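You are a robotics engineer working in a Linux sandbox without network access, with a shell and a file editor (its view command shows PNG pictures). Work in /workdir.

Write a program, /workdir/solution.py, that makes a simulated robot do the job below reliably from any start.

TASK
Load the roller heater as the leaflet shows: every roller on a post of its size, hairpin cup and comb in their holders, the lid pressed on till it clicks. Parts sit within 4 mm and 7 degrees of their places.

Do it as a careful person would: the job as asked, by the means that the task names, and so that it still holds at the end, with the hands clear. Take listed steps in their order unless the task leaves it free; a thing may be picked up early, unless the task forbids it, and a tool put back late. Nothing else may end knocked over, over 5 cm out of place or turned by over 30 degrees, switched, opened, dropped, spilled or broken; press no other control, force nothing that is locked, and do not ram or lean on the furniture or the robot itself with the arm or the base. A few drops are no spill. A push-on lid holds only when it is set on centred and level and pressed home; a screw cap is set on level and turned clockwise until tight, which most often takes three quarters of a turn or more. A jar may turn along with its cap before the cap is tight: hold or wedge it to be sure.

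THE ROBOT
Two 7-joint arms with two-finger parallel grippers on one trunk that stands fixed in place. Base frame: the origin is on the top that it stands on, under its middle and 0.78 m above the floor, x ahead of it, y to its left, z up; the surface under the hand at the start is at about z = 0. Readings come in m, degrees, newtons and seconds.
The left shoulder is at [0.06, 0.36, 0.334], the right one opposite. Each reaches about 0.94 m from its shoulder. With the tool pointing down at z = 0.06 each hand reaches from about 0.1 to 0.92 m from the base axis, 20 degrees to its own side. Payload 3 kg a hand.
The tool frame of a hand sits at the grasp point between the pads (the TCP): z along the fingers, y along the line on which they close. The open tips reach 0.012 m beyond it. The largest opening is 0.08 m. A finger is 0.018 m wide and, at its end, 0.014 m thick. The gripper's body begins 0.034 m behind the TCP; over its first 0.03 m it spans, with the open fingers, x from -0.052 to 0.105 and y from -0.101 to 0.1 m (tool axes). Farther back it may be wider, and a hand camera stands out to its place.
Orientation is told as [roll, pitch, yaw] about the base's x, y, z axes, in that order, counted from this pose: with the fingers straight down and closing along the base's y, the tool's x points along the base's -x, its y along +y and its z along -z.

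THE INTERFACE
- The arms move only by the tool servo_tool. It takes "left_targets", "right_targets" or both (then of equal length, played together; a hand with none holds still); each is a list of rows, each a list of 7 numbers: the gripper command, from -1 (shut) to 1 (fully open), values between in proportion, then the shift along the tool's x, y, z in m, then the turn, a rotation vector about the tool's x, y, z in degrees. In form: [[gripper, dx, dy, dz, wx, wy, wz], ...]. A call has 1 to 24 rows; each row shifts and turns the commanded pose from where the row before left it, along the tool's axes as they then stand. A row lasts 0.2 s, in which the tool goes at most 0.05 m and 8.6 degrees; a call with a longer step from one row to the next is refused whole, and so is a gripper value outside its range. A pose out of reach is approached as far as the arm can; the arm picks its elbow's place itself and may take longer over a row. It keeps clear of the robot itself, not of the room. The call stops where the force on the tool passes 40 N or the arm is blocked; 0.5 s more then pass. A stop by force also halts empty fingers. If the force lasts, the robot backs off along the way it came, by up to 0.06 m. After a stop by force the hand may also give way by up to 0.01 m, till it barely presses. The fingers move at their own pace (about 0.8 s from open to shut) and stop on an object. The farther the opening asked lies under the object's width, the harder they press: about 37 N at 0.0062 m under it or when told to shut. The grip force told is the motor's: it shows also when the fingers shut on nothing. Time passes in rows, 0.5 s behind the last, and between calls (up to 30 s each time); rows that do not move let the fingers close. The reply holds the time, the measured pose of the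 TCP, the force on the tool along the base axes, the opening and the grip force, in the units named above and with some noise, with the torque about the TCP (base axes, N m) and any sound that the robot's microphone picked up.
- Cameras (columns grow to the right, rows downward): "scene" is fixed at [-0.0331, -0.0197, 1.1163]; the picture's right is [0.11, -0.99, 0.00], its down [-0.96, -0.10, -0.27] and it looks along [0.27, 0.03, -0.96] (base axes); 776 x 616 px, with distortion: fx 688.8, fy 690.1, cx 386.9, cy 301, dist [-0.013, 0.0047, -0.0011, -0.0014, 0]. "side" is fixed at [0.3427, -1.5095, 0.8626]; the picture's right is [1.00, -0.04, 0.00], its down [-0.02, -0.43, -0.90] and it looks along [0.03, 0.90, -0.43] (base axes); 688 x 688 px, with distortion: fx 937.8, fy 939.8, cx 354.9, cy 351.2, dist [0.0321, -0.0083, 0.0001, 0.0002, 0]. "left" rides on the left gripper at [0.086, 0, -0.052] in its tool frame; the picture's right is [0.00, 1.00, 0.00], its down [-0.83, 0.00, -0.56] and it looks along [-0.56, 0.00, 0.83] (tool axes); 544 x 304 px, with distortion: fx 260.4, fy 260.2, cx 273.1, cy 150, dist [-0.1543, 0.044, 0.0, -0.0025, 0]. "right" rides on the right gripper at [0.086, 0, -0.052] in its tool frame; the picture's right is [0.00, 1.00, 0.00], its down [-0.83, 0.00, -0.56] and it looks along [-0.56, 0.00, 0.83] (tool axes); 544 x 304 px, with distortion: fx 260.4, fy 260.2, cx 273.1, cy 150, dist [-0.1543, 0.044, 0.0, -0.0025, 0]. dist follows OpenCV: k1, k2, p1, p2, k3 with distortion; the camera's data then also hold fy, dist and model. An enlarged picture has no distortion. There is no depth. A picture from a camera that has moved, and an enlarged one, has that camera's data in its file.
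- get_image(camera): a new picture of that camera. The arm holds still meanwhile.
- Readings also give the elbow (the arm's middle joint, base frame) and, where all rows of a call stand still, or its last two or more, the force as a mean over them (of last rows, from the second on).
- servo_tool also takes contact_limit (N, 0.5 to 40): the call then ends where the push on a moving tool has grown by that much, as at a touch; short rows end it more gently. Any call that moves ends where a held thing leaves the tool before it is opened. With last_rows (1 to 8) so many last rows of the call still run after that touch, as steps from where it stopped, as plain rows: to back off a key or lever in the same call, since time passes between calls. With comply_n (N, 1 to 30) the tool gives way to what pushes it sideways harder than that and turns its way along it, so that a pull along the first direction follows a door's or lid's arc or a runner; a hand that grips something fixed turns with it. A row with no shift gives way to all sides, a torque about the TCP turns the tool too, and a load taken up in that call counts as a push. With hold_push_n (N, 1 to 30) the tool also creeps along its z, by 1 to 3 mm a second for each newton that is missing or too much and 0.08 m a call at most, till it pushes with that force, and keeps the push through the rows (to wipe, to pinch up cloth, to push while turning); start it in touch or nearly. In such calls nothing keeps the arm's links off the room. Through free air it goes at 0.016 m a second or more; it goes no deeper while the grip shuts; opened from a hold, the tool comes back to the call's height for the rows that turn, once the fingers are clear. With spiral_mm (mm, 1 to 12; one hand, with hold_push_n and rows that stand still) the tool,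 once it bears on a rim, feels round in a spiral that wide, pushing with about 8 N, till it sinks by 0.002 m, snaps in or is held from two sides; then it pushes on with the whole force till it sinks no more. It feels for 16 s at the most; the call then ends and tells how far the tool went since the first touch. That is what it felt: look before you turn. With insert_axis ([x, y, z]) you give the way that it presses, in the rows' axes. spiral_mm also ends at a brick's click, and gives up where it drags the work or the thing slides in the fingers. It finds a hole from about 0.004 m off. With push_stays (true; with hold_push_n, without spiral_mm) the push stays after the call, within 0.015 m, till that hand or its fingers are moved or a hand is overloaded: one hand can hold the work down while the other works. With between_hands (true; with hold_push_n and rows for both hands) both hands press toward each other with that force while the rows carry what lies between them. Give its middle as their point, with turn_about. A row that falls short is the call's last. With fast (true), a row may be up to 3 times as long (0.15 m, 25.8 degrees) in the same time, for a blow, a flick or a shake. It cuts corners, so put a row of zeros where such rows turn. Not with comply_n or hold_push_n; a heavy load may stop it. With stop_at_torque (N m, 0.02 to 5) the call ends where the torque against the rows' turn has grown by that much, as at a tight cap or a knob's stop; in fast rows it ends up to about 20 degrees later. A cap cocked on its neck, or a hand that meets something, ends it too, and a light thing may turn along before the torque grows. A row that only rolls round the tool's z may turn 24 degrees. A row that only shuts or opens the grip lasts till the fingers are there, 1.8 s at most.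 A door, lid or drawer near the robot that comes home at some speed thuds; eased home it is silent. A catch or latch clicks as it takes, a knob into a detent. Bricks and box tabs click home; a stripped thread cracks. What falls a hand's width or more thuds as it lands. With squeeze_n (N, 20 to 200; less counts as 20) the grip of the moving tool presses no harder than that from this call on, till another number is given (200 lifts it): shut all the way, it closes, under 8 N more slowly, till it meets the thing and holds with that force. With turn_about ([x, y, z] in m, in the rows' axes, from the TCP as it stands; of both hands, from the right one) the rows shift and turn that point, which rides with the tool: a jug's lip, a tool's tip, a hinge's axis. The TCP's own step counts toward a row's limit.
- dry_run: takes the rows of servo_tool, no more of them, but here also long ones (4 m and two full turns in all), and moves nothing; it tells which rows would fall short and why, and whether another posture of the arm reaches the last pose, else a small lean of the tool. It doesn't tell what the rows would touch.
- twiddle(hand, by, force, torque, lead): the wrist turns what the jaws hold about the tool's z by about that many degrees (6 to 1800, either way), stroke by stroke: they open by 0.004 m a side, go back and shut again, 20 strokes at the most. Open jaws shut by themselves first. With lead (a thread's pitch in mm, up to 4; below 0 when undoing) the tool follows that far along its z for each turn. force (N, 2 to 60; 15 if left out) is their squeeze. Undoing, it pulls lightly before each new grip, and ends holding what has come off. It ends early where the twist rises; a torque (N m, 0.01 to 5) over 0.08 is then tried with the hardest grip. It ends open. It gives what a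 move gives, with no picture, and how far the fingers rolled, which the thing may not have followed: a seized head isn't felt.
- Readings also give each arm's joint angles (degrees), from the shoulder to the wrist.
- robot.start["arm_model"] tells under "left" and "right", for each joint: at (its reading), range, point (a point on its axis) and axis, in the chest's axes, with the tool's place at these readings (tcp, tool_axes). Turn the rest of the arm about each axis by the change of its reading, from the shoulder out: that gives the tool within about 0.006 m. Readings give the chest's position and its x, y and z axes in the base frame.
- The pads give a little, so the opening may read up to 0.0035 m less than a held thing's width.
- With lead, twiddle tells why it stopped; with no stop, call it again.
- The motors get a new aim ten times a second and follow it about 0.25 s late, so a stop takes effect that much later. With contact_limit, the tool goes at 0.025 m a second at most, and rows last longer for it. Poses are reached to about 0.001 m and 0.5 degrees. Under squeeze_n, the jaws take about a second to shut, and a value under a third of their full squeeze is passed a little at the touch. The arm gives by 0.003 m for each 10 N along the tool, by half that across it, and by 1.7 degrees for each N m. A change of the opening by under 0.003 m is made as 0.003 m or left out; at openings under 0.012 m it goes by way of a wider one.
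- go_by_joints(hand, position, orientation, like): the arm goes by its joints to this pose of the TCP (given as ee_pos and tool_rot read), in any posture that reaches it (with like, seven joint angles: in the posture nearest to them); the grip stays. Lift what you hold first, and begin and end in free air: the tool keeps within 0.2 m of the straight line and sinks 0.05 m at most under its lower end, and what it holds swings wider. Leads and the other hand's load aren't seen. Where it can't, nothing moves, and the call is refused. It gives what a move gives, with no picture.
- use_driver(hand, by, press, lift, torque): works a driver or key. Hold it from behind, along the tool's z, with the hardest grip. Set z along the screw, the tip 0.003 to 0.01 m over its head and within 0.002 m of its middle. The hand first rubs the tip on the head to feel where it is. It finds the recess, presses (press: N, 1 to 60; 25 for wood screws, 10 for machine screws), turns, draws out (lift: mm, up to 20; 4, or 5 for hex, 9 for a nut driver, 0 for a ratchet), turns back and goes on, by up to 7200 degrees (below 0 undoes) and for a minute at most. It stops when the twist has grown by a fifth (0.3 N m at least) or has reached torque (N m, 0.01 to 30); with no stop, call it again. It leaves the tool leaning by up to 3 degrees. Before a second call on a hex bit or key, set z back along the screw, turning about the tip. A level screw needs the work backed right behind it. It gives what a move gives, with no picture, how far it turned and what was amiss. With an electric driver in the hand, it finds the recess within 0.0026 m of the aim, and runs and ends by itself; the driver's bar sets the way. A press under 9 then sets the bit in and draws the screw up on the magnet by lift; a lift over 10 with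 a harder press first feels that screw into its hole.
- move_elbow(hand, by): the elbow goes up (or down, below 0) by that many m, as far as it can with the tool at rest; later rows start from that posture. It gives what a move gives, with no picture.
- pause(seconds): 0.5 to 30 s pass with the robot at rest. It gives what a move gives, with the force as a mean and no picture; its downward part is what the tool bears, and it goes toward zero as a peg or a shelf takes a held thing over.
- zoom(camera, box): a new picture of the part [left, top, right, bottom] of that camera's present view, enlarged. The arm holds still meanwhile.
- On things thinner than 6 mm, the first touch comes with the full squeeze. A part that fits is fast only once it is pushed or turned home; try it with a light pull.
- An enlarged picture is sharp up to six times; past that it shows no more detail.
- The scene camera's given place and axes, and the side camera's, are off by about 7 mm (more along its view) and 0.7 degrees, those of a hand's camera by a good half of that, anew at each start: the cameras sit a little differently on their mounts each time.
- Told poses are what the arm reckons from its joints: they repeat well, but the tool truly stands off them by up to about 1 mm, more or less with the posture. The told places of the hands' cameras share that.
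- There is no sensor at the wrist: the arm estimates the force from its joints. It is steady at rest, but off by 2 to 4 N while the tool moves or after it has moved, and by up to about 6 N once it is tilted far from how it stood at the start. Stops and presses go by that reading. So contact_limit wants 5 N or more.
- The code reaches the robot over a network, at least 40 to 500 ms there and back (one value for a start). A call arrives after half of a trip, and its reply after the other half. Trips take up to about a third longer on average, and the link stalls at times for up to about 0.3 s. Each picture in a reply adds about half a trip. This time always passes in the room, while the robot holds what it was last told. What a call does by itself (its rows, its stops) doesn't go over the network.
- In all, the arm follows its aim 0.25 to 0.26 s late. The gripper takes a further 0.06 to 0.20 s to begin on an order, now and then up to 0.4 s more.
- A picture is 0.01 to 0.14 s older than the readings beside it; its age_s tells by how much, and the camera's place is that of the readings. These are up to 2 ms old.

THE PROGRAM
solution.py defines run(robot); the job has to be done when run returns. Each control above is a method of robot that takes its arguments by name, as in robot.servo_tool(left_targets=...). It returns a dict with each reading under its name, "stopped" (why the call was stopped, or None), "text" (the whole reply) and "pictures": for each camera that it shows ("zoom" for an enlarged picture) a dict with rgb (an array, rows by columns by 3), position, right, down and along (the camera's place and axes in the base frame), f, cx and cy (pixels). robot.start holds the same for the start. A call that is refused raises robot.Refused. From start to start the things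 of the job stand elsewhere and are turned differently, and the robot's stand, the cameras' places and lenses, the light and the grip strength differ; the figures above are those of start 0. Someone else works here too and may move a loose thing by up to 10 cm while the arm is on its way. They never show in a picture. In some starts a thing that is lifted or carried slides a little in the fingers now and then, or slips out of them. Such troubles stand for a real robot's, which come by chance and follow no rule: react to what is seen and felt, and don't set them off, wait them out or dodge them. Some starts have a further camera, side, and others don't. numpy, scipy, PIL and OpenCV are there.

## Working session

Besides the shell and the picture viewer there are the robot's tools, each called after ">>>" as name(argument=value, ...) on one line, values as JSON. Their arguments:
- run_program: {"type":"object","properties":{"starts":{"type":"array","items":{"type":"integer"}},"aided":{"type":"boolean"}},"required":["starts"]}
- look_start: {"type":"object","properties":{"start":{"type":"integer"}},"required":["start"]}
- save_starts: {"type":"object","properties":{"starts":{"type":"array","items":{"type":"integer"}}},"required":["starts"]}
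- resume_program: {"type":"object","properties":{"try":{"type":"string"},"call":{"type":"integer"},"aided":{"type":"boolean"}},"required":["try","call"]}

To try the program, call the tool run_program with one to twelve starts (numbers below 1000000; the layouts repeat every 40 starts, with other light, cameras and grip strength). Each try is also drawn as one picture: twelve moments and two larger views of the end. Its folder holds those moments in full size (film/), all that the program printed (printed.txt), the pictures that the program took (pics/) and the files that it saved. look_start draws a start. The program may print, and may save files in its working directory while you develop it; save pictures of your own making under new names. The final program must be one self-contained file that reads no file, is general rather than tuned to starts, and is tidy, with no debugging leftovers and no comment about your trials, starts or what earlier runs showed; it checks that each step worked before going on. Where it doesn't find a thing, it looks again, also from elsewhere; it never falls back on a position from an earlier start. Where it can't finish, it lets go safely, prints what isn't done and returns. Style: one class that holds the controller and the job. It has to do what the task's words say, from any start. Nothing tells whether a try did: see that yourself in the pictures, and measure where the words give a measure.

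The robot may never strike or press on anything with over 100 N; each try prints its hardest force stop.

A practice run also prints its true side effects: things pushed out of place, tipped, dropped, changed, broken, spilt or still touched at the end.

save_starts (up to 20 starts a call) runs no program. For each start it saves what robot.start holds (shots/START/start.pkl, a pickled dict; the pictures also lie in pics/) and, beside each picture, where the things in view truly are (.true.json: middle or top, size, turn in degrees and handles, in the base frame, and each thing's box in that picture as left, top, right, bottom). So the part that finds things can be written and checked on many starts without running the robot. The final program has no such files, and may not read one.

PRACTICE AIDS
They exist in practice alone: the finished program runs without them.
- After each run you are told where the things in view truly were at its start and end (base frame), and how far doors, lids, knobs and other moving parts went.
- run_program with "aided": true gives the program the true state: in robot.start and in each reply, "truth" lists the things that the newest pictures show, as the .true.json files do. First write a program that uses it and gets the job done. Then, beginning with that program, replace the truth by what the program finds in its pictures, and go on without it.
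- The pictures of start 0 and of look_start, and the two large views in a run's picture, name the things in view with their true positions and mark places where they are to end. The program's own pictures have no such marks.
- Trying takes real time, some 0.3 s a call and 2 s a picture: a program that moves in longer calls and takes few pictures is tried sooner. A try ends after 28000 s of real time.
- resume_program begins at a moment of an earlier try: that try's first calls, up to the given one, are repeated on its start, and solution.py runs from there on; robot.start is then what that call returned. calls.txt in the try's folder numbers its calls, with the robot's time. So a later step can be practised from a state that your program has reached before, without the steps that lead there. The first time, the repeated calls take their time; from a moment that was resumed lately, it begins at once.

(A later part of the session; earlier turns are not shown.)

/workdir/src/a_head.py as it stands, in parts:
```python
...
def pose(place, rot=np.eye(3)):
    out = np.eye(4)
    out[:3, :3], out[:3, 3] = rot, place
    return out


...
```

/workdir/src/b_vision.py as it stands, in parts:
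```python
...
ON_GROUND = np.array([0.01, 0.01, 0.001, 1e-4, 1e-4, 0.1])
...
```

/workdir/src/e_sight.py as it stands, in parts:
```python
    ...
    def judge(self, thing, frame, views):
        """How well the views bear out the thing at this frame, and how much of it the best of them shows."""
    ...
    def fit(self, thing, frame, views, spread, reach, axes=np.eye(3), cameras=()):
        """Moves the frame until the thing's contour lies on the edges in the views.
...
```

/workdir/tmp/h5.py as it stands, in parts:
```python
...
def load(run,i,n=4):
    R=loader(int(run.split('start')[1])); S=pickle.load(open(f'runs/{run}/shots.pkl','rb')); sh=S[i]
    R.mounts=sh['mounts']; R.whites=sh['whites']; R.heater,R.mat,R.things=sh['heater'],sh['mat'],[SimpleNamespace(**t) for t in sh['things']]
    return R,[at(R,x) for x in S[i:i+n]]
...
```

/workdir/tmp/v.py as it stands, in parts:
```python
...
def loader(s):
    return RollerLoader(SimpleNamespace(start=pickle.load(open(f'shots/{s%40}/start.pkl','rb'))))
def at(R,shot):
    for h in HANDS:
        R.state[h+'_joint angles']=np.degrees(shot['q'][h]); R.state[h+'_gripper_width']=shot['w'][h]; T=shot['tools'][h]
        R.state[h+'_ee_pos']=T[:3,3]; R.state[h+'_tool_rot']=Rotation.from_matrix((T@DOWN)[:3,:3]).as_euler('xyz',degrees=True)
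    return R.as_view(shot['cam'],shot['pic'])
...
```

```bash
cd /workdir; cat src/f_job.py; cat tmp/build.sh; cat tmp/p1.py; cat tmp/m_all.py; cat tmp/x5.py
```

```text
    # ------------------------------------------------------------ handling

    def close_on(self, hand, thing, grasp, opening):
        """Shuts the fingers and checks that they hold the thing."""
        self.grip(hand, 0, squeeze_n=SQUEEZE.get(thing.kind, 40))
        short = span(thing.kind, grasp) - self.width(hand)
        if not -0.0025 < short < 0.0035:
            self.grip(hand, opening)
            raise Setback(f"the {hand} hand did not get hold of the {thing.kind} part")
        self.load[hand] = SimpleNamespace(thing=thing, grip=settled(thing.kind, inv(self.tool(hand)) @ thing.frame),
                                          width=self.width(hand), breadth=self.width(hand) + 2 * max(short, 0),
                                          clear_of=None, passed=False, taking=self.attempt)

    def release(self, hand, room):
        """Opens the fingers by that much and goes up."""
        load, self.load[hand] = self.load[hand], None
        load.thing.frame = self.tool(hand) @ load.grip
        self.grip(hand, min(0.08, load.breadth + room))
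        self.servo(hand, moved(self.tool(hand), 0.05 * Z))

    def take(self, plan):
        """Looks at the thing from close by, grips it and lifts it."""
        hand, thing = plan.hand, plan.thing
        self.clicked = False
        self.grip(hand, plan.opening)
        self.begin(plan)
        views = [self.look(hand)]
        self.sight(thing, views, required=False)
        if not self.reachable(hand, thing.frame @ plan.grasp):
            raise Setback(f"the {hand} hand does not reach the {thing.kind} part")
        self.move(hand, moved(thing.frame @ plan.grasp, 0.04 * Z), contact_limit=15)
        self.sight(thing, views + [self.look(hand)])
        goal = thing.frame @ plan.grasp
        if self.hand_gap(goal, plan.opening, self.solids([thing])) < 0:
            raise Setback(f"no room for the fingers at the {thing.kind} part")
        self.move(hand, moved(goal, 0.025 * Z), contact_limit=15)
        if self.servo(hand, goal, step=0.009, contact_limit=10):
            if apart(self.tool(hand), goal)[0] > 0.004:
                raise Setback(f"the {hand} hand met something on its way to the {thing.kind} part")
            self.move(hand, moved(self.tool(hand), 0.001 * Z))
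        self.close_on(hand, thing, plan.grasp, plan.opening)
        self.load[hand].clear_of = plan.clear_of
        height = 0.03 if thing.kind == "lid" and plan.clear_of else plan.above[2, 3] - plan.goal[2, 3]
        self.move(hand, moved(goal, height * Z))

    def hand_over(self, meeting):
        """Passes the load to the other hand, which takes it by its top."""
        giver, taker = meeting.offer.hand, meeting.take.hand
        load = self.load[giver]
        opening = span(load.thing.kind, meeting.top) + 0.016
        self.arrange(giver, meeting.offer.low, PARK)
        self.grip(taker, opening)
        self.travel(taker, meeting.take.q)
        try:
            self.sight_load(giver, [self.look(taker), self.look(giver)])
            load.thing.frame = self.tool(giver) @ load.grip
            goal = load.thing.frame @ meeting.top
            self.move(taker, goal @ pose(-0.03 * Z))
            self.check_load(giver)
            self.move(taker, goal, contact_limit=10)
            self.close_on(taker, load.thing, meeting.top, opening)
        except Setback:
            self.servo(taker, meeting.take.above)
            raise
        self.load[giver], self.load[taker].passed = None, True
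        self.grip(giver, load.breadth + 0.016)
        self.move(giver, meeting.offer.above)
        self.servo(taker, goal @ pose(-0.03 * Z))
        self.travel(giver, PARK)

    def set_down(self, hand):
        kind, slant = self.load[hand].thing.kind, self.load[hand].grip[2, 2]
        plan = slant < -0.45 and self.resting(hand, lying=False)
        plan = plan or kind in ROLLERS and abs(slant) < 0.85 and self.resting(hand, lying=True)
        if not plan:
            raise Setback(f"no free place for the {kind} part")
        self.begin(plan)
        self.move(hand, moved(plan.goal, 0.015 * Z), contact_limit=15)
        self.servo(hand, moved(plan.goal, -0.004 * Z), step=0.005, contact_limit=6)
        self.release(hand, 0.012)

    def lower(self, hand, goal, lift):
        """Lowers the load to that lift over the goal and tells whether it got there; if it caught, it is raised again."""
        kind = self.load[hand].thing.kind
        entry, inside = ENTRY.get(kind, (0.044, 0.02))
        self.servo(hand, moved(goal, (entry + 0.008) * Z), contact_limit=7)
        self.clicked = False
        self.servo(hand, moved(goal, (lift or -0.004) * Z), step=0.005, contact_limit=7)
        height = self.tool(hand)[2, 3] - goal[2, 3]
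        if height < inside and (kind != "lid" or self.press_home(hand)):
            return True
        self.servo(hand, moved(self.tool(hand), max(entry + 0.008 - height, 0.004) * Z))
        return False

    def thread(self, hand, goal, lift):
        """Dips one corner of the comb into the slot, slides it to the slot's end and lowers the rest there.

        Tells whether it went in; if it caught, it is raised again."""
        grip = self.load[hand].grip
        end = np.sign(place_points(inv(grip), [-0.01 * X])[0, 1])
        corner = grip @ pose(HALF["comb"] * [0, end, -1])
        slot = goal @ corner
        dip = slot @ pose([0, -0.007 * end, 0.007]) @ spun(-6 * end, X) @ inv(corner)
        self.move(hand, moved(dip, 0.02 * Z), contact_limit=15)
        self.servo(hand, dip, step=0.002, contact_limit=6)
        if self.tool(hand)[2, 3] - dip[2, 3] < 0.005:
            self.servo(hand, moved(self.aim[hand], 0.015 * end * slot[:3, 1]), step=0.0007, contact_limit=5)
            level = pose((self.aim[hand] @ corner)[:3, 3], slot[:3, :3]) @ inv(corner)
            if not self.servo(hand, level, step=0.0015, contact_limit=7):
                self.servo(hand, moved(level, (goal[2, 3] + lift - level[2, 3]) * Z), step=0.003, contact_limit=7)
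                return True
        self.move(hand, moved(self.tool(hand), 0.02 * Z))
        return False

    def seat(self, plan):
        """Brings the load into its seat and lets it go."""
        hand, load = plan.hand, self.load[plan.hand]
        kind = load.thing.kind
        self.begin(plan)
        view = self.look(hand)
        self.sight_heater([view])
        self.sight_load(hand, [view])
        goal = self.seat_frame(kind, plan.seat) @ spun(plan.spin) @ inv(load.grip)
        self.move(hand, moved(goal, (self.tool(hand)[2, 3] - goal[2, 3]) * Z))
        insert, shifts = (self.thread, SIDESTEPS) if kind == "comb" else (self.lower, PLAY.get(kind, 0.003) * FEELING)
        if not any(insert(hand, moved(goal, self.heater[:3, :2] @ shift), plan.lift) for shift in shifts):
            raise Setback(f"the {kind} part does not go into its seat")
        load.thing.seat = plan.seat
        self.release(hand, 0.006)
        load.thing.frame = self.seat_frame(kind, plan.seat)
        if kind == "comb":
            self.check_comb(load.thing)

    def press_home(self, hand):
        """Presses the lid down, harder and harder; tells whether it has clicked."""
        for force in (12, 18, 24, 30, 30):
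            if not self.clicked:
                self.call("servo_tool", **{hand + "_targets": self.rows(hand, self.aim[hand], 1) * 7}, hold_push_n=force)
                self.aim[hand] = self.tool(hand)
        if not self.clicked:
            self.servo(hand, moved(self.tool(hand), -0.014 * Z), step=0.001)
        return self.clicked

    def deliver(self, hand):
        """Takes the next step with what the hand holds."""
        load = self.load[hand]
        plan = not load.clear_of and self.seating(hand)
        easy = plan and plan.cost < EASY
        meeting = not (easy or load.clear_of or load.passed) and self.meeting(hand)
        if meeting:
            self.hand_over(meeting)
        elif plan and (plan.cost < EASY + DETOUR_COST or load.thing.kind in FLAT):
            self.seat(plan)
        else:
            self.failures += [load.taking] if load.taking else []
            self.set_down(hand)

    def recover(self, setback):
        """Notes what has failed and lifts a hand that is down among the things."""
        print(f"Setback: {setback}")
        self.setbacks += 1
        self.failures += [self.attempt] if self.attempt else []
        for hand in HANDS:
            tool, load = self.tool(hand), self.load[hand]
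            lowest = (tool @ load.grip)[2, 3] - HALF[load.thing.kind][2] if load else tool[2, 3] - 0.02
            if lowest < CARRY_HEIGHT - 0.005:
                with suppress(Setback):
                    self.servo(hand, moved(tool, (CARRY_HEIGHT - lowest) * Z))

    def park(self, posture=PARK):
        for hand in sorted(HANDS, key=lambda hand: self.tool(hand)[2, 3]):
            self.travel(hand, posture)

    # ------------------------------------------------------------ the job

    def step(self):
        """Does the next step of the job; tells whether there was one."""
        self.attempt = None
        if not self.prepared:
            self.prepare()
        for hand in HANDS:
            if self.load[hand]:
                self.deliver(hand)
                return True
        self.park()
        self.survey()
        kind = next((thing.kind for kind in SEATS for thing in self.things if thing.kind == kind and thing.seat is None), None)
        if kind is None or not self.free_seats("lid"):
            return False
        loose = [thing for thing in self.things if thing.kind == kind and thing.seat is None]
        standing = [thing for thing in loose if thing.frame[2, 2] > 0.7]
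        if not standing:
            loose = [loose[self.setbacks % len(loose)]]
            self.inspect(loose[0])
        self.take(self.choose(standing or loose))
        return True

    def let_go(self):
        """Sets down whatever a hand still holds and takes both hands away."""
        for hand in HANDS:
            try:
                if self.load[hand]:
                    self.set_down(hand)
                self.travel(hand, PARK)
            except Setback as setback:
                print(f"Setback: {setback}")

    def run(self):
        for hand in HANDS:
            self.servo(hand, moved(self.tool(hand), [-0.08, 0, 0.1]), 0.045)
        seated = 0
        while self.setbacks < 8 and self.state["time_s"] < TIME_LIMIT:
            try:
                if not self.step():
                    break
            except Setback as setback:
                self.recover(setback)
            if sum(thing.seat is not None for thing in self.things) > seated:
                seated, self.setbacks, self.failures = seated + 1, 0, []
        self.let_go()
        undone = [f"{kind} ({len(self.free_seats(kind))})" for kind in SEATS if self.free_seats(kind)]
        print("Not loaded: " + ", ".join(undone) if undone else "The heater is loaded and its lid has clicked.")


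def run(robot):
    RollerLoader(robot).run()
cd /workdir; cat src/*.py tmp/dev.py tmp/x5.py tmp/$1.py > solution.py; python -c "import ast;ast.parse(open('solution.py').read())"
import re
def sub(f,a,b,n=1):
    s=open('src/'+f).read(); assert s.count(a)>=1,(f,a); assert n==0 or s.count(a)==n,(f,a,s.count(a)); open('src/'+f,'w').write(s.replace(a,b))
A,B,C,D,E,F='a_head.py b_vision.py c_motion.py d_plan.py e_sight.py f_job.py'.split()
def MAIN(d): d.run()

import time, pickle, traceback
np.set_printoptions(precision=4,suppress=True,linewidth=200)
def dl(a,b): return np.round(np.r_[(a[:3,3]-b[:3,3])*1000],1)
class Dev(RollerLoader):
    tag=''; truth=None; refused=0
    def call(self, control, **a):
        if self.state['time_s']>1700 or self.n>1200: raise RuntimeError('watchdog')
        try: r=super().call(control,**a)
        except Setback as e:
            self.n+=0; self.refused+=1; print('  REFUSED',a.get('hand'),a.get('position'),str(e)[:150])
            if self.refused>300: raise RuntimeError('watchdog')
            raise
        h=a.get('hand') or ('left' if 'left_targets' in a else 'right' if 'right_targets' in a else None)
        o={k:v for k,v in a.items() if 'targets' not in k and k not in('like','position','orientation','hand')}
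        self.n+=1
        if control in('zoom','get_image'):
            cam=a['camera']; self.truth=r.get('truth') or self.truth
            self.shots.append(dict(tag=self.tag,cam=cam,pic=r['pictures']['zoom' if control=='zoom' else cam],truth=r.get('truth'),tools={h:self.tool(h) for h in HANDS},q={h:self.joints(h) for h in HANDS},w={h:self.width(h) for h in HANDS},loads={h:(l.thing.kind,l.grip) for h,l in self.load.items() if l},things=[dict(vars(t)) for t in self.things],heater=self.heater,mat=self.mat,mounts=dict(self.mounts),whites={k:v.copy() for k,v in self.whites.items()}))
            if control!='zoom': print('  SNAP',len(self.shots)-1,cam,self.tag)
        elif control=='dry_run': pass
        elif h and (control!='go_by_joints' or r['stopped']): print(f"  #{self.n} {control[:5]} {h[0]} {o} t={r['time_s']} p={r[h+'_ee_pos']} rot={r[h+'_tool_rot']} F={r[h+'_contact_force']} T={r[h+'_wrist_torque']} w={r[h+'_gripper_width']} g={r[h+'_grasp_force']} stop={r['stopped']}",[l for l in r['text'].split('\n') if 'heard' in l.lower()])
        return r
    def err(self,t,f=None):
        f=t.frame if f is None else f
        if not self.truth: return ''
        c=[x for x in from_truth(self.truth)[1] if x.kind==t.kind]
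        return dl(f,min(c,key=lambda x:apart(x.frame,f)[0]).frame) if c else 'unseen'
    def survey(self):
        self.tag='survey'; n=len(self.shots); super().survey()
        print('SURVEY shots',n,len(self.shots)-1,'missing',{k:self.missing(k) for k in SEATS if self.missing(k)},'seated',sum(t.seat is not None for t in self.things))
    def calibrate(self,a,b):
        super().calibrate(a,b); print('CALIB',len(b),self.heater[:3,3],np.degrees(rotvec(self.heater[:3,:3])),'mat',(inv(self.heater)@self.mat)[:3,3],self.whites)
    def move_heater(self,f): print('HEATER MOVES',dl(f,self.heater),apart(f,self.heater)[1]); super().move_heater(f)
    def check_comb(self,t):
        self.tag='combcheck'; self.verbose=True
        try: super().check_comb(t)
        finally: self.verbose=False
    verbose=False
    def judge(self,t,f,v):
        p=super().judge(t,f,v)
        if self.verbose: print('  COMBFIT',np.round(p,2),(inv(self.seat_frame('comb',0))@f)[:3,3]*1000,round(f[2,1],3),self.truth and tru(self,'comb'))
        return p
    def inspect(self,t): self.tag='inspect'; super().inspect(t)
    def recheck(self,things,views):
        g=super().recheck(things,views)
        for t in g: print('  GONE',t.kind,t.frame[:3,3],t.seat,vars(self.place(t,t.frame,views,.005)).get('score'),'err',self.err(t))
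        return g
    def sight(self,t,views,required=True):
        b=t.frame; super().sight(t,views,required); print('  SIGHT',t.kind,'moved',dl(t.frame,b),'err',self.err(t),np.round(self.judge(t,t.frame,views[-1:]),2))
    def sight_load(self,h,views):
        l=self.load[h]; g=l.grip; super().sight_load(h,views); f=self.tool(h)@l.grip
        print('  LOAD',l.thing.kind,'slid',dl(l.grip,g),round(apart(l.grip,g)[1],1),'err',self.err(l.thing,f),np.round(self.judge(l.thing,f,views),2))
    def take(self,p):
        print('TAKE',p.thing.kind,p.thing.frame[:3,3],'lying' if abs(p.thing.frame[2,2])<.7 else '',p.hand,round(p.cost,1),round(p.gap,4),'aside' if p.clear_of else ''); self.tag='take '+p.thing.kind; super().take(p)
    def seat(self,p):
        print('SEAT',p.hand,p.seat,p.lift,round(p.cost,1),round(p.gap,4)); self.tag='seat '+self.load[p.hand].thing.kind; super().seat(p)
    def lower(self,h,g,l):
        r=super().lower(h,g,l)
        if not r: print('  CAUGHT',self.load[h].thing.kind)
        return r
    def thread(self,h,g,l):
        r=super().thread(h,g,l); print('  THREAD' if r else '  CAUGHT comb',dl(self.tool(h),g)); return r
    def set_down(self,h): print('SETDOWN'); super().set_down(h)
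    def hand_over(self,m): print('MEET'); self.tag='meet'; super().hand_over(m)
def run(robot):
    import sys; sys.stdout=open('log.txt','w',buffering=1)
    d=Dev(robot); d.shots=[]; d.n=0
    try: MAIN(d)
    except Exception: traceback.print_exc(file=sys.stdout)
    finally:
        sys.stdout=sys.__stdout__; pickle.dump(d.shots,open('shots.pkl','wb'))
        L=open('log.txt').read().splitlines(); print('\n'.join(l[:160] for l in L if l.startswith(('Setback','Not','The','Trace','  CAUGHT')) or 'Error' in l))
def restore(d,run,i,load=None):
    sh=pickle.load(open(f'/workdir/runs/{run}/shots.pkl','rb'))[i]
    d.mounts,d.whites,d.heater,d.mat,d.things,d.prepared=sh['mounts'],sh['whites'],sh['heater'],sh['mat'],[SimpleNamespace(**t) for t in sh['things']],True
    for h in HANDS: d.opening[h]=d.width(h)
    if load:
        for h,(k,g) in sh['loads'].items():
            t=min((t for t in d.things if t.kind==k and t.seat is None),key=lambda t:apart(t.frame,d.tool(h))[0])
            d.load[h]=SimpleNamespace(thing=t,grip=g,width=d.width(h),breadth=d.width(h)+.001,clear_of=None,passed=False,taking=None); d.opening[h]=0
def tru(d,name): return [(t['centre'],t['yaw'],t['tilt']) for t in d.truth if name in t['name']]
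```

```bash
cd /workdir; cat tmp/h5.py; echo ------; cat tmp/h13.py; echo ------; cat tmp/h18.py; echo -----; cat tmp/dev.py | head -60; echo ----; cat tmp/t3.py
```

```text
exec(open('tmp/v.py').read())
def load(run,i,n=4):
    R=loader(int(run.split('start')[1])); S=pickle.load(open(f'runs/{run}/shots.pkl','rb')); sh=S[i]
    R.mounts=sh['mounts']; R.whites=sh['whites']; R.heater,R.mat,R.things=sh['heater'],sh['mat'],[SimpleNamespace(**t) for t in sh['things']]
    return R,[at(R,x) for x in S[i:i+n]]
def crop(R,V,p,items=(),k=2,h=170):
    v=min(V,key=lambda v:norm(pixels(v,p)-np.array(v.rgb.shape[1::-1])/2)); im=np.pad(draw(v,items,k,R),((400,400),(400,400),(0,0))); c=(pixels(v,p)*k).astype(int)+400
    return im[c[1]-h:c[1]+h,c[0]-h:c[0]+h]
def sheet(out,n):
    while len(out)%n: out.append(out[0]*0)
    cv2.imwrite('tmp/m0.png',np.vstack([np.hstack(out[i:i+n]) for i in range(0,len(out),n)]))
if __name__=='__main__':
    out=[]
    for i in (21,46,60,90,113,133,140):
        R,V=load('019_start40',i); out.append(crop(R,V,np.array([.33,-.11,.03]),k=1))
    R,V=load('019_start50',104); t=[t for t in R.things if t.kind=='cup'][0]; out.append(crop(R,V,t.frame[:3,3],[(t,t.frame)],3))
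    sheet(out,4)
------
__name__='x'; exec(open('tmp/h5.py').read())
out=[]
for run,I in (('025_start223',(115,116)),('025_start231',(118,119)),('025_start233',(156,156))):
  for i in I:
    R,V=load(run,i,1); lid=[t for t in R.things if t.kind=='lid'][0]
    fit=R.place(lid,lid.frame,V,.007); print(run,i,lid.frame[:3,3]*1000,fit.frame[:3,3]*1000,fit.score,fit.seen,R.whites[V[0].camera])
    out.append(draw(V[0],[(lid,fit.frame)],2,R))
sheet(out,2)
------
__name__='x'; exec(open('tmp/h5.py').read())
run='025_start233'; S=pickle.load(open(f'runs/{run}/shots.pkl','rb')); out=[]
R,V=load(run,103,60)
for i,v in enumerate(V,103):
    p=np.array([.40,-.328,.031]) if i>=112 else np.array([.40,-.30,.031]); px=pixels(v,p); loc=(p-v.frame[:3,3])@v.frame[:3,:3]
    if loc[2]>0 and (px>20).all() and (px<np.array(v.rgb.shape[1::-1])-20).all() and not hidden(v.frame[:3,3],p[None],v.robot)[0]:
        k=max(1,int(round(2600*loc[2]/v.focus[0]))); im=crop(R,[v],p,[],k,150).copy(); cv2.putText(im,f'{i} {v.camera}',(3,20),0,.7,(0,255,255),2); out.append(im)
print(len(out)); sheet(out[:24],6)
-----
KINDS={'large hair roller':'large','medium hair roller':'medium','small hair roller':'small','hairpin cup':'cup','setting comb':'comb','clear heater lid':'lid'}
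def from_truth(truth):
    things=[]; heater=None
    for t in truth:
        if t['name']=='roller heater': heater=pose([t['centre'][0],t['centre'][1],MAT_TOP])@spun(t['yaw']+90)
        if t['name'] not in KINDS: continue
        k=KINDS[t['name']]; c=np.array(t['centre'],float)
        if t['tilt']>45:
            a=np.radians(t['yaw']+90); f=along_axis(c,np.array([np.cos(a),np.sin(a),0]))
        elif k=='lid': f=pose(c-0.010*Z)@spun(t['yaw']+90)
        elif k=='comb': f=pose(c)@spun(t['yaw']+90)
        else: f=pose(c)
        things.append(SimpleNamespace(kind=k,frame=f,seat=None))
    return heater,things
----
import sys,json,pickle,time,glob
exec(''.join(open(f).read() for f in sorted(glob.glob('src/*.py')))); exec(open('tmp/dev.py').read())
np.set_printoptions(precision=3,suppress=True,linewidth=170)
class Off(RollerLoader):
    def setq(self,h,q):
        self.state[h+'_joint angles']=np.degrees(q); T=tool_pose(self.arms[h],q); self.state[h+'_ee_pos']=T[:3,3]
        self.state[h+'_tool_rot']=Rotation.from_matrix((T@DOWN)[:3,:3]).as_euler('xyz',degrees=True); self.aim[h]=T
    def travel(self,h,g):
        if np.abs(g-self.joints(h)).max()<.03: return
        try:
            st=self.route(h,g,.02)
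            if not st: self.log.append("[tight]"); st=self.route(h,g,.006)
            if not st: raise Setback("noway")
        except Setback:
            q=np.array([self.joints(h),g]); print('NOWAY',h,self.load[h] and self.load[h].thing.kind,np.degrees(q).round(),self.clearance(h,q,self.solids(),self.load[h]),limit_room(self.arms[h],q),tool_pose(self.arms[h],q)[:,:3,3],np.degrees(self.joints(OTHER[h])).round())
            raise
        L=np.linalg.norm(np.diff([self.joints(h)]+st,axis=0),axis=1).sum(); D=np.linalg.norm(g-self.joints(h))
        if L>D+1.5: self.log.append(f'[long {len(st)} {L:.1f}/{D:.1f}]')
        self.setq(h,g)
    def servo(self,h,goal,step=0,**o):
        p=follow(self.arms[h],self.joints(h),goal)
        if p is None: return 'unreachable'
        self.setq(h,p[-1])
    def grip(self,h,o,**k):
        self.opening[h]=o; self.state[h+'_gripper_width']=o or self.w
    def close_on(self,h,t,g,o): self.w=span(t.kind,g); super().close_on(h,t,g,o)
    def reachable(self,*a): return True
    def look(self,*a): pass
    def sight(self,*a,**k): pass
    sight_load=check_comb=sight_heater=inspect=survey=prepare=sight
    def press_home(self,h): return True
    def take(self,p):
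        self.log.append(f"\n  {p.thing.kind} {p.thing.frame[:2,3]} {'LY' if abs(p.thing.frame[2,2])<.7 else ''} {'ASIDE' if p.clear_of else ''} "+d(p)+(f' off {p.grasp[:3,3]}' if p.thing.kind=='comb' or abs(p.thing.frame[2,2])<.7 else '')); super().take(p)
    def seat(self,p): self.log.append(f'| seat lift {p.lift} '+d(p)); super().seat(p)
    def hand_over(self,m): self.log.append(f'\n      MEET {m.cost:.1f} {m.offer.goal[:3,3]} {m.offer.goal[:3,2]} {np.degrees(m.offer.low).round().astype(int).tolist()} {np.degrees(m.take.low).round().astype(int).tolist()}'); super().hand_over(m)
    def set_down(self,h):
        t=self.load[h].thing; super().set_down(h); t.frame[2,3]+=.004; self.log.append(f'| SETDOWN {t.frame[:3,3]}')
def make(s):
    st=pickle.load(open(f'shots/{s}/start.pkl','rb')); R=Off(SimpleNamespace(start=st)); R.log=[]
    R.heater,R.things=from_truth(json.load(open(f'shots/{s}/pics/000_scene.true.json'))['things']); R.mat=R.heater@pose([.03,0,0])
    return R
def d(p): return f"{p.hand[0]} c{p.cost:.1f} gap {p.gap*1000:.0f} room {p.room*1000:.0f} lean {np.degrees(np.arccos(min(1,-p.goal[2,2]))):.0f}"
if __name__=='__main__':
  flip=int(sys.argv[1]); full=int(sys.argv[2])
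  for s in map(int,sys.argv[3:]):
    R=make(s); t0=time.time()
    for t in R.things:
        if flip and abs(t.frame[2,2])<.7: t.frame=t.frame@spun(180,X)
    R.run(); lines=' '.join(R.log).split('\n')
    if full==2: lines=[l for l in lines if any(k in l for k in ('long','SETDOWN')) and 'lid' not in l or any(float(x)>8 for x in __import__('re').findall(r'(?: c|MEET )([\d.]+)',l)) and 'lid' not in l]
    if not full: lines=[l for l in lines if any(k in l for k in ('LY','ASIDE','MEET','comb','long','SETDOWN')) or 'lean 0' not in l.split('|')[0]]
    print(s,'seated',sum(t.seat is not None for t in R.things),'t %.0f'%(time.time()-t0),'\n'.join(lines),flush=True)
```

```bash
cd /workdir; grep -vE "^  #|SNAP" runs/025_start223/log.txt | tail -32; ls runs/025_start223; grep -n "SETDOWN" -A12 runs/025_start223/log.txt | tail -16 | cut -c1-260
```

```text
TAKE lid [0.4113 0.3153 0.0531]  right 0.9 0.0282 
  SIGHT lid moved [-0.3  3.2 -0.1] err  [0.56 0.75]
Setback: the lid part is not as it was
SURVEY shots 111 114 missing {} seated 12
TAKE lid [0.4113 0.3153 0.053 ]  left 1.2 0.0282 
  SIGHT lid moved [0.1 0.  0.1] err  [0.54 0.75]
Setback: the lid part is not as it was
SURVEY shots 117 120 missing {} seated 12
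TAKE lid [0.4113 0.3153 0.053 ]  left 1.0 0.0282 
  SIGHT lid moved [0.5 2.2 0. ] err  [0.57 0.75]
Setback: the lid part is not as it was
SURVEY shots 123 126 missing {} seated 12
TAKE lid [0.4113 0.3153 0.053 ]  right 0.9 0.0282 
  SIGHT lid moved [0.9 0.7 0.1] err  [0.53 0.75]
Setback: the lid part is not as it was
SURVEY shots 129 132 missing {} seated 12
TAKE lid [0.4113 0.3153 0.053 ]  left 1.0 0.0282 
  SIGHT lid moved [0.6 1.8 0. ] err  [0.57 0.75]
Setback: the lid part is not as it was
SURVEY shots 135 138 missing {} seated 12
TAKE lid [0.4114 0.3152 0.053 ]  left 1.2 0.0281 
  SIGHT lid moved [-0.7  0.1  0.1] err  [0.58 0.75]
Setback: the lid part is not as it was
SURVEY shots 141 144 missing {} seated 12
TAKE lid [0.4115 0.3152 0.053 ]  left 1.0 0.028 
  SIGHT lid moved [0.5 1.9 0. ] err  [0.56 0.75]
Setback: the lid part is not as it was
SURVEY shots 147 150 missing {} seated 12
TAKE lid [0.4114 0.3153 0.053 ]  right 0.9 0.0282 
  SIGHT lid moved [0.5 2.2 0.1] err  [0.54 0.75]
Setback: the lid part is not as it was
Not loaded: lid (1)
calls.txt
film
film.png
log.txt
pics
printed.txt
shots.pkl
solution.py
246:SETDOWN
247-  #321 servo r {'contact_limit': 15} t=560.6 p=[0.4053, 0.3149, 0.1235] rot=[0.1, 0.1, 90.7] F=[0.3, 0.0, -0.4] T=[0.08, 0.08, 0.17] w=0.0139 g=33.0 stop=None []
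248-  #322 servo r {'contact_limit': 6} t=562.4 p=[0.4052, 0.3152, 0.1104] rot=[0.0, 0.1, 90.7] F=[-1.1, 0.3, -1.3] T=[0.12, -0.05, 0.13] w=0.0139 g=33.1 stop=stopped in row 4 (right hand): the force on the tool changed by as much as was asked; the commanded p
249-  #323 servo r {} t=563.6 p=[0.4052, 0.3152, 0.1105] rot=[0.1, 0.0, 90.7] F=[-1.3, 0.3, 0.8] T=[0.12, -0.05, 0.14] w=0.0258 g=0.2 stop=None []
250-  #324 servo r {} t=564.9 p=[0.4048, 0.3151, 0.1604] rot=[0.1, 0.1, 90.7] F=[-1.5, 0.4, -0.4] T=[0.06, 0.06, 0.18] w=0.0258 g=0.1 stop=None []
251-SURVEY shots 97 100 missing {} seated 11
252-TAKE comb [0.203  0.2782 0.029 ]  right 5.1 0.0218 
253-  #332 servo r {} t=577.9 p=[0.3984, -0.5974, 0.5309] rot=[0.0, -0.1, 0.0] F=[-0.8, 0.8, 0.4] T=[-0.19, 0.15, 0.12] w=0.0208 g=0.0 stop=None []
254-  SNAP 101 right take comb
255-  SIGHT comb moved [-0.4 -0.   0. ] err  [1. 1.]
256-  #338 servo r {'contact_limit': 15} t=590.3 p=[0.2038, 0.2435, 0.0859] rot=[0.1, -0.1, 90.7] F=[-1.3, 0.2, -0.2] T=[0.09, -0.05, 0.25] w=0.0208 g=0.1 stop=None []
257-  SNAP 102 right take comb
258-  SIGHT comb moved [ 0.  0. -0.] err  [1. 1.]
```

```bash
cd /workdir; cat > tmp/h19.py <<'E'
__name__='x'; exec(open('tmp/h5.py').read())
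import glob
rows=[]
for run in sorted(glob.glob('runs/025_*'))+sorted(glob.glob('runs/024_*')):
  run=run.split('/')[1]
  try: S=pickle.load(open(f'runs/{run}/shots.pkl','rb'))
  except Exception: continue
  I=[i for i,s in enumerate(S) if s['tag']=='take lid'][:6]
  if not I: continue
  R=loader(int(run.split('start')[1]))
  for i in I:
    sh=S[i]; R.mounts=sh['mounts']; R.whites=sh['whites']; R.heater,R.mat,R.things=sh['heater'],sh['mat'],[SimpleNamespace(**t) for t in sh['things']]
    V=[at(R,sh)]
    if S[i-1]['tag']=='take lid': V=[at(R,S[i-1])]+V
    lid=[t for t in R.things if t.kind=='lid'][0]; o=[]
    for sp in (ON_GROUND,np.array([.01,.01,.005,.005,.04,.1]),np.array([.01,.01,.002,.01,.03,.1])):
        f=R.fit(lid,lid.frame,V,sp,.007,lid.frame[:3,:3]); sc=R.judge(lid,f,V[-1:])
        hd=(f@pose(.057*Z))[:3,3]-(lid.frame@pose(.057*Z))[:3,3]
        o.append(f"{sc[0]:.2f} z{f[2,3]*1000:.1f} h{np.round(hd*1000,1)} t{np.degrees(f[2,:2]).round(1)}")
    print(run[4:],i,len(V),' | '.join(o),flush=True)
E
OMP_NUM_THREADS=1 python tmp/h19.py
```

```text
start219 108 1 0.70 z48.9 h[-2.3 -0.3  0.6] t[-0. -0.] | 1.00 z51.8 h[-2.6 -1.5  3.6] t[-0.3 -0. ] | 1.00 z51.0 h[-2.5 -1.2  2.7] t[-0.1  0.2]
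start219 109 2 0.88 z51.4 h[-0.4 -0.2  2.5] t[-0. -0.] | 0.97 z52.7 h[-0.3 -1.1  3.8] t[-0.3 -0.1] | 0.97 z52.5 h[-0.3 -0.9  3.6] t[-0.2 -0.1]
start219 122 1 0.99 z52.0 h[-1.3  1.6  0.6] t[-0. -0.] | 0.99 z52.2 h[-1.2  1.4  0.8] t[-0.2  0. ] | 0.99 z52.1 h[-1.2  1.4  0.7] t[-0.2  0.1]
start219 123 2 0.96 z52.7 h[ 0.  -0.3  0.7] t[-0. -0.] | 0.97 z53.0 h[ 0.1 -0.4  1. ] t[-0.2 -0.1] | 0.97 z53.0 h[ 0.1 -0.4  1. ] t[-0.1 -0.1]
start220 96 1 0.97 z49.5 h[-0.7  1.1  0.6] t[-0. -0.] | 0.99 z51.2 h[-0.8 -0.2  2.3] t[-0.5  0. ] | 0.99 z51.0 h[-0.8 -0.2  2.1] t[-0.5  0.1]
start220 97 2 0.89 z50.9 h[-0.2 -0.8  1.4] t[-0. -0.] | 0.94 z52.0 h[-0.1 -1.6  2.5] t[-0.5 -0. ] | 0.95 z51.8 h[-0.1 -1.5  2.3] t[-0.5 -0. ]
start220 110 1 0.97 z50.6 h[-0.6  1.   0.7] t[-0.1  0. ] | 0.97 z51.5 h[-0.1  0.5  1.5] t[-0.8  0. ] | 0.98 z51.3 h[-0.2  0.6  1.4] t[-0.8  0.1]
start220 111 2 0.91 z51.7 h[ 0.  -0.2  1.1] t[-0.1 -0. ] | 0.92 z52.1 h[ 0.6 -0.5  1.5] t[-0.7 -0. ] | 0.92 z52.0 h[ 0.6 -0.5  1.4] t[-0.7 -0. ]
start223 95 1 0.98 z54.3 h[ 0.1 -0.6 -0.8] t[-0. -0.] | 0.98 z52.3 h[-0.1  1.6 -2.7] t[-0.2  0. ] | 0.98 z52.6 h[-0.1  1.5 -2.5] t[-0.2 -0. ]
start223 96 2 0.95 z53.2 h[-0.2  2.1 -1. ] t[-0. -0.] | 0.95 z53.0 h[-0.1  2.3 -1.3] t[-0.3 -0.1] | 0.95 z53.0 h[-0.1  2.4 -1.3] t[-0.3 -0.1]
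start223 109 1 0.56 z53.0 h[-0.3  3.2 -0.1] t[-0.  -0.1] | 0.89 z50.8 h[ 0.6  1.1 -2.4] t[-2.7 -0.1] | 0.93 z52.1 h[ 0.4  0.1 -1. ] t[-2.7 -0.5]
start223 110 2 0.49 z53.1 h[1.  0.1 0.1] t[-0.  -0.1] | 0.78 z52.5 h[ 1.1  0.6 -0.7] t[-3.4 -0.2] | 0.97 z52.5 h[ 1.   0.4 -0.6] t[-3.2 -1.6]
start223 115 1 0.54 z53.0 h[0.1 0.  0.1] t[ 0.  -0.1] | 0.88 z50.7 h[ 0.5 -0.4 -2.4] t[-2.8 -0.1] | 0.85 z52.5 h[ 0.2 -1.5 -0.6] t[-2.3 -0.4]
start223 116 2 0.46 z53.1 h[0.1 2.8 0.1] t[-0.  -0.1] | 0.76 z51.9 h[ 0.2  3.5 -1.3] t[-3.  -0.1] | 0.95 z51.8 h[ 0.2  3.3 -1.3] t[-3.  -1.4]
start224 100 1 0.83 z54.7 h[ 1.9 -2.5 -0.2] t[-0. -0.] | 0.99 z50.9 h[ 1.6  1.8 -4. ] t[-0.4  0. ] | 0.99 z51.5 h[ 1.6  1.6 -3.4] t[-0.3 -0.1]
start224 101 2 1.00 z52.4 h[-0.4  3.5 -2.2] t[-0. -0.] | 1.00 z51.6 h[-0.4  4.2 -3.1] t[-0.4 -0.1] | 1.00 z51.7 h[-0.4  4.2 -3. ] t[-0.3 -0.1]
start224 114 1 0.92 z52.6 h[1.1 0.1 0.1] t[-0. -0.] | 0.95 z52.2 h[ 1.3 -0.1 -0.4] t[-0.5 -0.1] | 0.95 z52.1 h[ 1.2 -0.  -0.5] t[-0.5 -0.2]
start224 115 2 0.89 z52.9 h[0.  0.1 0.3] t[-0. -0.] | 0.91 z52.2 h[ 0.3 -0.3 -0.4] t[-0.7 -0.1] | 0.91 z52.2 h[ 0.3 -0.2 -0.4] t[-0.7 -0.2]
start227 141 1 1.00 z53.7 h[ 0.5  0.7 -1.1] t[-0.  0.] | 1.00 z52.3 h[ 0.3  1.8 -2.4] t[-0.2  0. ] | 1.00 z52.5 h[ 0.3  1.7 -2.2] t[-0.1  0. ]
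start227 142 2 0.98 z52.9 h[-0.3  0.9 -0.7] t[-0. -0.] | 0.98 z52.9 h[-0.2  1.  -0.8] t[-0.2 -0. ] | 0.98 z52.9 h[-0.2  0.9 -0.8] t[-0.2 -0. ]
start227 155 1 0.96 z52.2 h[ 0.3 -0.4 -1. ] t[-0.  0.] | 0.97 z51.1 h[ 0.3 -1.  -2. ] t[-0.1 -0.1] | 0.97 z51.3 h[ 0.3 -0.8 -1.9] t[-0.1 -0.1]
start227 156 2 0.93 z51.7 h[-0.1 -0.3 -0.5] t[-0. -0.] | 0.93 z51.6 h[-0.1 -0.3 -0.6] t[-0.  -0.1] | 0.93 z51.6 h[-0.1 -0.3 -0.6] t[-0.  -0.1]
start228 101 1 1.00 z51.1 h[-1.4  1.1  1.1] t[-0. -0.] | 1.00 z51.7 h[-1.4  0.4  1.7] t[-0.2  0. ] | 1.00 z51.5 h[-1.4  0.4  1.5] t[-0.2  0.1]
start228 102 2 0.96 z52.0 h[-0.  -0.8  1. ] t[-0. -0.] | 0.96 z52.3 h[ 0.1 -1.   1.2] t[-0.2 -0. ] | 0.96 z52.3 h[ 0.1 -0.9  1.2] t[-0.2 -0.1]
start228 115 1 0.99 z51.5 h[-0.6  1.3 -0.3] t[-0.1 -0. ] | 0.99 z51.4 h[ 0.2  1.6 -0.5] t[-0.9 -0. ] | 0.99 z51.5 h[ 0.1  1.6 -0.4] t[-0.9 -0.1]
start228 116 2 0.91 z51.7 h[0.3 0.4 0.1] t[-0.1  0. ] | 0.96 z52.2 h[0.9 0.1 0.7] t[-0.9 -0.1] | 0.96 z52.3 h[0.8 0.2 0.8] t[-0.8 -0.3]
start229 96 1 1.00 z52.1 h[1.6 0.8 0.1] t[-0. -0.] | 1.00 z52.0 h[ 2.   0.8 -0. ] t[-0.5  0.1] | 1.00 z52.0 h[ 2.   0.7 -0.1] t[-0.5  0.1]
start229 97 2 0.95 z52.5 h[ 0.  -0.4  0.3] t[-0. -0.] | 0.96 z52.5 h[ 0.4 -0.5  0.4] t[-0.4  0.1] | 0.96 z52.5 h[ 0.4 -0.5  0.3] t[-0.4  0.1]
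start229 110 1 0.98 z52.3 h[ 1.9  0.8 -0. ] t[ 0.1 -0. ] | 0.98 z52.1 h[ 2.1  0.9 -0.3] t[-0.2  0.1] | 0.98 z52.0 h[ 2.   0.8 -0.4] t[-0.2  0.2]
start229 111 2 0.95 z52.5 h[-0.  -0.1  0.2] t[ 0.1 -0. ] | 0.96 z52.5 h[ 0.3 -0.1  0.2] t[-0.3  0.1] | 0.96 z52.5 h[ 0.3 -0.2  0.2] t[-0.3  0.1]
start230 100 1 0.99 z51.7 h[-0.7  1.3  0.5] t[-0. -0.] | 1.00 z52.1 h[-0.5  0.8  0.9] t[-0.4  0. ] | 1.00 z52.0 h[-0.6  0.7  0.8] t[-0.3  0.1]
start230 101 2 0.96 z52.5 h[ 0.1 -0.5  0.8] t[-0. -0.] | 0.96 z52.6 h[ 0.3 -0.6  0.9] t[-0.2 -0. ] | 0.96 z52.5 h[ 0.3 -0.6  0.9] t[-0.2 -0. ]
start230 114 1 0.91 z52.1 h[-0.1  0.3 -0.1] t[ 0.1 -0. ] | 0.91 z51.7 h[ 0.1  0.3 -0.5] t[-0.3 -0. ] | 0.92 z51.8 h[ 0.   0.6 -0.4] t[-0.2 -0.1]
start230 115 2 0.93 z52.4 h[-0.2  0.   0.2] t[ 0.1 -0. ] | 0.93 z52.4 h[-0.1  0.1  0.2] t[-0.1 -0.1] | 0.93 z52.4 h[-0.1  0.1  0.2] t[-0.  -0.1]
start231 98 1 1.00 z51.3 h[1.7 0.8 1.2] t[-0. -0.] | 1.00 z52.0 h[1.7 0.2 2. ] t[-0.1 -0. ] | 1.00 z51.8 h[1.7 0.3 1.7] t[-0.   0.1]
start231 99 2 1.00 z52.1 h[-0.2 -0.3  0.8] t[-0. -0.] | 0.98 z52.5 h[-0.1 -0.5  1.2] t[-0.2 -0. ] | 0.98 z52.4 h[-0.1 -0.4  1.2] t[-0.2 -0.1]
start231 112 1 0.53 z52.6 h[6.7 1.  0.1] t[ 0.1 -0.1] | 0.87 z51.5 h[ 6.8 -1.1 -1.2] t[-2.9 -0.1] | 0.90 z51.9 h[ 6.5 -0.4 -0.7] t[-2.6 -0.5]
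start231 113 2 0.47 z52.5 h[-0.3  2.2 -0.1] t[ 0.1 -0.1] | 0.78 z51.7 h[-0.2  2.8 -1. ] t[-2.9 -0.2] | 0.98 z51.9 h[-0.2  2.7 -0.8] t[-3.  -1.6]
start231 118 1 0.59 z52.7 h[ 3.  -0.2  0.1] t[ 0.1 -0.1] | 0.69 z53.5 h[3.3 0.1 0.9] t[-1.6 -0.1] | 0.71 z53.8 h[3.1 0.1 1.2] t[-1.2 -0.2]
start231 119 2 0.48 z52.8 h[ 0.9 -0.   0.1] t[ 0.1 -0.1] | 0.76 z52.8 h[ 1.3 -0.1  0. ] t[-3.  -0.1] | 0.88 z52.5 h[ 1.2 -0.4 -0.3] t[-3.1 -1. ]
start232 103 1 0.93 z49.7 h[-1.6  1.6  0.6] t[-0. -0.] | 0.99 z52.0 h[-1.7  0.9  2.9] t[-0.3  0. ] | 0.99 z51.6 h[-1.7  1.   2.5] t[-0.3  0.1]
start232 104 2 0.92 z51.6 h[-0.2 -0.3  1.9] t[-0. -0.] | 0.98 z52.6 h[-0.2 -0.9  2.8] t[-0.4 -0.1] | 0.98 z52.4 h[-0.2 -0.8  2.7] t[-0.3 -0.1]
start232 117 1 0.98 z51.6 h[-1.   2.1  0.4] t[-0. -0.] | 0.98 z51.8 h[-0.9  2.   0.6] t[-0.1  0. ] | 0.98 z51.7 h[-0.9  2.   0.5] t[-0.1  0. ]
start232 118 2 0.96 z52.3 h[ 0.1 -0.   0.6] t[-0. -0.] | 0.96 z52.4 h[ 0.3 -0.1  0.8] t[-0.2 -0. ] | 0.96 z52.4 h[0.3 0.  0.8] t[-0.2 -0.1]
start233 110 1 0.97 z50.7 h[-1.8  2.5  1.1] t[ 0. -0.] | 1.00 z52.0 h[-1.8  0.5  2.4] t[-0.1  0.1] | 1.00 z51.7 h[-1.8  0.5  2.1] t[-0.1  0.2]
start233 111 2 0.94 z51.9 h[-0.3 -2.1  1.2] t[ 0. -0.] | 0.94 z52.3 h[-0.2 -2.4  1.6] t[-0.2  0.1] | 0.94 z52.2 h[-0.2 -2.3  1.5] t[-0.1  0.2]
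start233 156 1 0.30 z66.4 h[ 4.9  2.3 -0. ] t[-0.   0.2] | 0.88 z53.2 h[  6.2  -1.6 -13.2] t[-0.1  0.2] | 0.36 z64.9 h[ 4.2  2.1 -1.6] t[-3.1  0.3]
start233 161 1 0.35 z66.4 h[ 5.8 -5.  -0. ] t[0.  0.2] | 0.91 z52.2 h[  6.3  -1.1 -14.2] t[-0.2  0.2] | 0.35 z66.2 h[ 4.9 -4.9 -0.2] t[-0.6  0.1]
start233 166 1 0.30 z66.4 h[5.  2.4 0. ] t[-0.   0.2] | 0.89 z53.8 h[  6.3  -1.4 -12.6] t[-0.2  0.2] | 0.37 z64.8 h[ 4.4  2.2 -1.7] t[-3.2  0.3]
start233 171 1 0.30 z66.3 h[ 6.  -4.7 -0.1] t[0.  0.2] | 0.89 z52.0 h[  6.6  -0.8 -14.4] t[-0.2  0.2] | 0.35 z66.2 h[ 5.3 -4.6 -0.2] t[-0.4  0.1]
start235 98 1 0.99 z51.6 h[0.3 3.3 1.1] t[-0.  0.] | 1.00 z52.7 h[0.2 1.8 2.2] t[-0.2  0.1] | 1.00 z52.4 h[0.2 1.9 2. ] t[-0.2  0.2]
start235 99 2 0.99 z52.8 h[-0.2 -1.5  1.2] t[-0.  0.] | 0.99 z52.9 h[-0.1 -1.8  1.4] t[-0.2  0.1] | 0.99 z52.9 h[-0.1 -1.8  1.3] t[-0.2  0.1]
start235 112 1 0.93 z52.3 h[ 0.5 -1.1 -0.8] t[-0.  0.] | 0.94 z51.4 h[ 0.5 -1.5 -1.6] t[-0.2 -0. ] | 0.94 z51.6 h[ 0.5 -1.4 -1.5] t[-0.1 -0. ]
start235 113 2 0.90 z51.8 h[-0.  -0.5 -0.4] t[-0.  0.] | 0.90 z51.7 h[ 0.  -0.6 -0.6] t[-0.1 -0. ] | 0.90 z51.7 h[ 0.  -0.5 -0.5] t[-0.1 -0. ]
```

```bash
cd /workdir; grep -H "slipped" runs/*/log.txt | cut -c1-130; ls runs | wc -l; ls runs | cut -c1-3 | sort | uniq -c | tr '\n' ' '
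```

```text
runs/015_start5/log.txt:Setback: the small part slipped out of the left hand
runs/016_start41/log.txt:Setback: the large part slipped out of the right hand
runs/016_start41/log.txt:Setback: the large part slipped out of the left hand
runs/016_start41/log.txt:Setback: the small part slipped out of the left hand
runs/017_start106/log.txt:Setback: the medium part slipped out of the left hand
runs/017_start106/log.txt:Setback: the small part slipped out of the left hand
runs/019_start124/log.txt:Setback: the large part slipped out of the left hand
runs/019_start40/log.txt:Setback: the large part slipped out of the right hand
runs/019_start40/log.txt:Setback: the small part slipped out of the left hand
runs/019_start43/log.txt:Setback: the medium part slipped out of the right hand
runs/019_start50/log.txt:Setback: the medium part slipped out of the left hand
runs/019_start51/log.txt:Setback: the small part slipped out of the left hand
runs/019_start74/log.txt:Setback: the medium part slipped out of the left hand
runs/019_start74/log.txt:Setback: the small part slipped out of the right hand
runs/022_start208/log.txt:Setback: the large part slipped out of the right hand
runs/022_start208/log.txt:Setback: the large part slipped out of the right hand
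runs/022_start208/log.txt:Setback: the small part slipped out of the right hand
runs/022_start208/log.txt:Setback: the small part slipped out of the right hand
runs/022_start214/log.txt:Setback: the small part slipped out of the right hand
runs/022_start214/log.txt:Setback: the lid part slipped out of the left hand
runs/022_start214/log.txt:Setback: the lid part slipped out of the left hand
runs/022_start215/log.txt:Setback: the large part slipped out of the left hand
runs/022_start215/log.txt:Setback: the large part slipped out of the right hand
runs/022_start215/log.txt:Setback: the large part slipped out of the left hand
runs/022_start216/log.txt:Setback: the large part slipped out of the right hand
runs/022_start216/log.txt:Setback: the small part slipped out of the left hand
runs/025_start227/log.txt:Setback: the medium part slipped out of the right hand
runs/025_start227/log.txt:Setback: the medium part slipped out of the right hand
runs/025_start233/log.txt:Setback: the medium part slipped out of the left hand
65
      1 003       1 004       1 005       1 006       1 007       1 008       1 009       2 010       1 011       2 012       2 013       4 014       2 015       4 016       4 017       1 018       8 019       1 020       1 021      12 022       1 023       1 024      12 025 
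```

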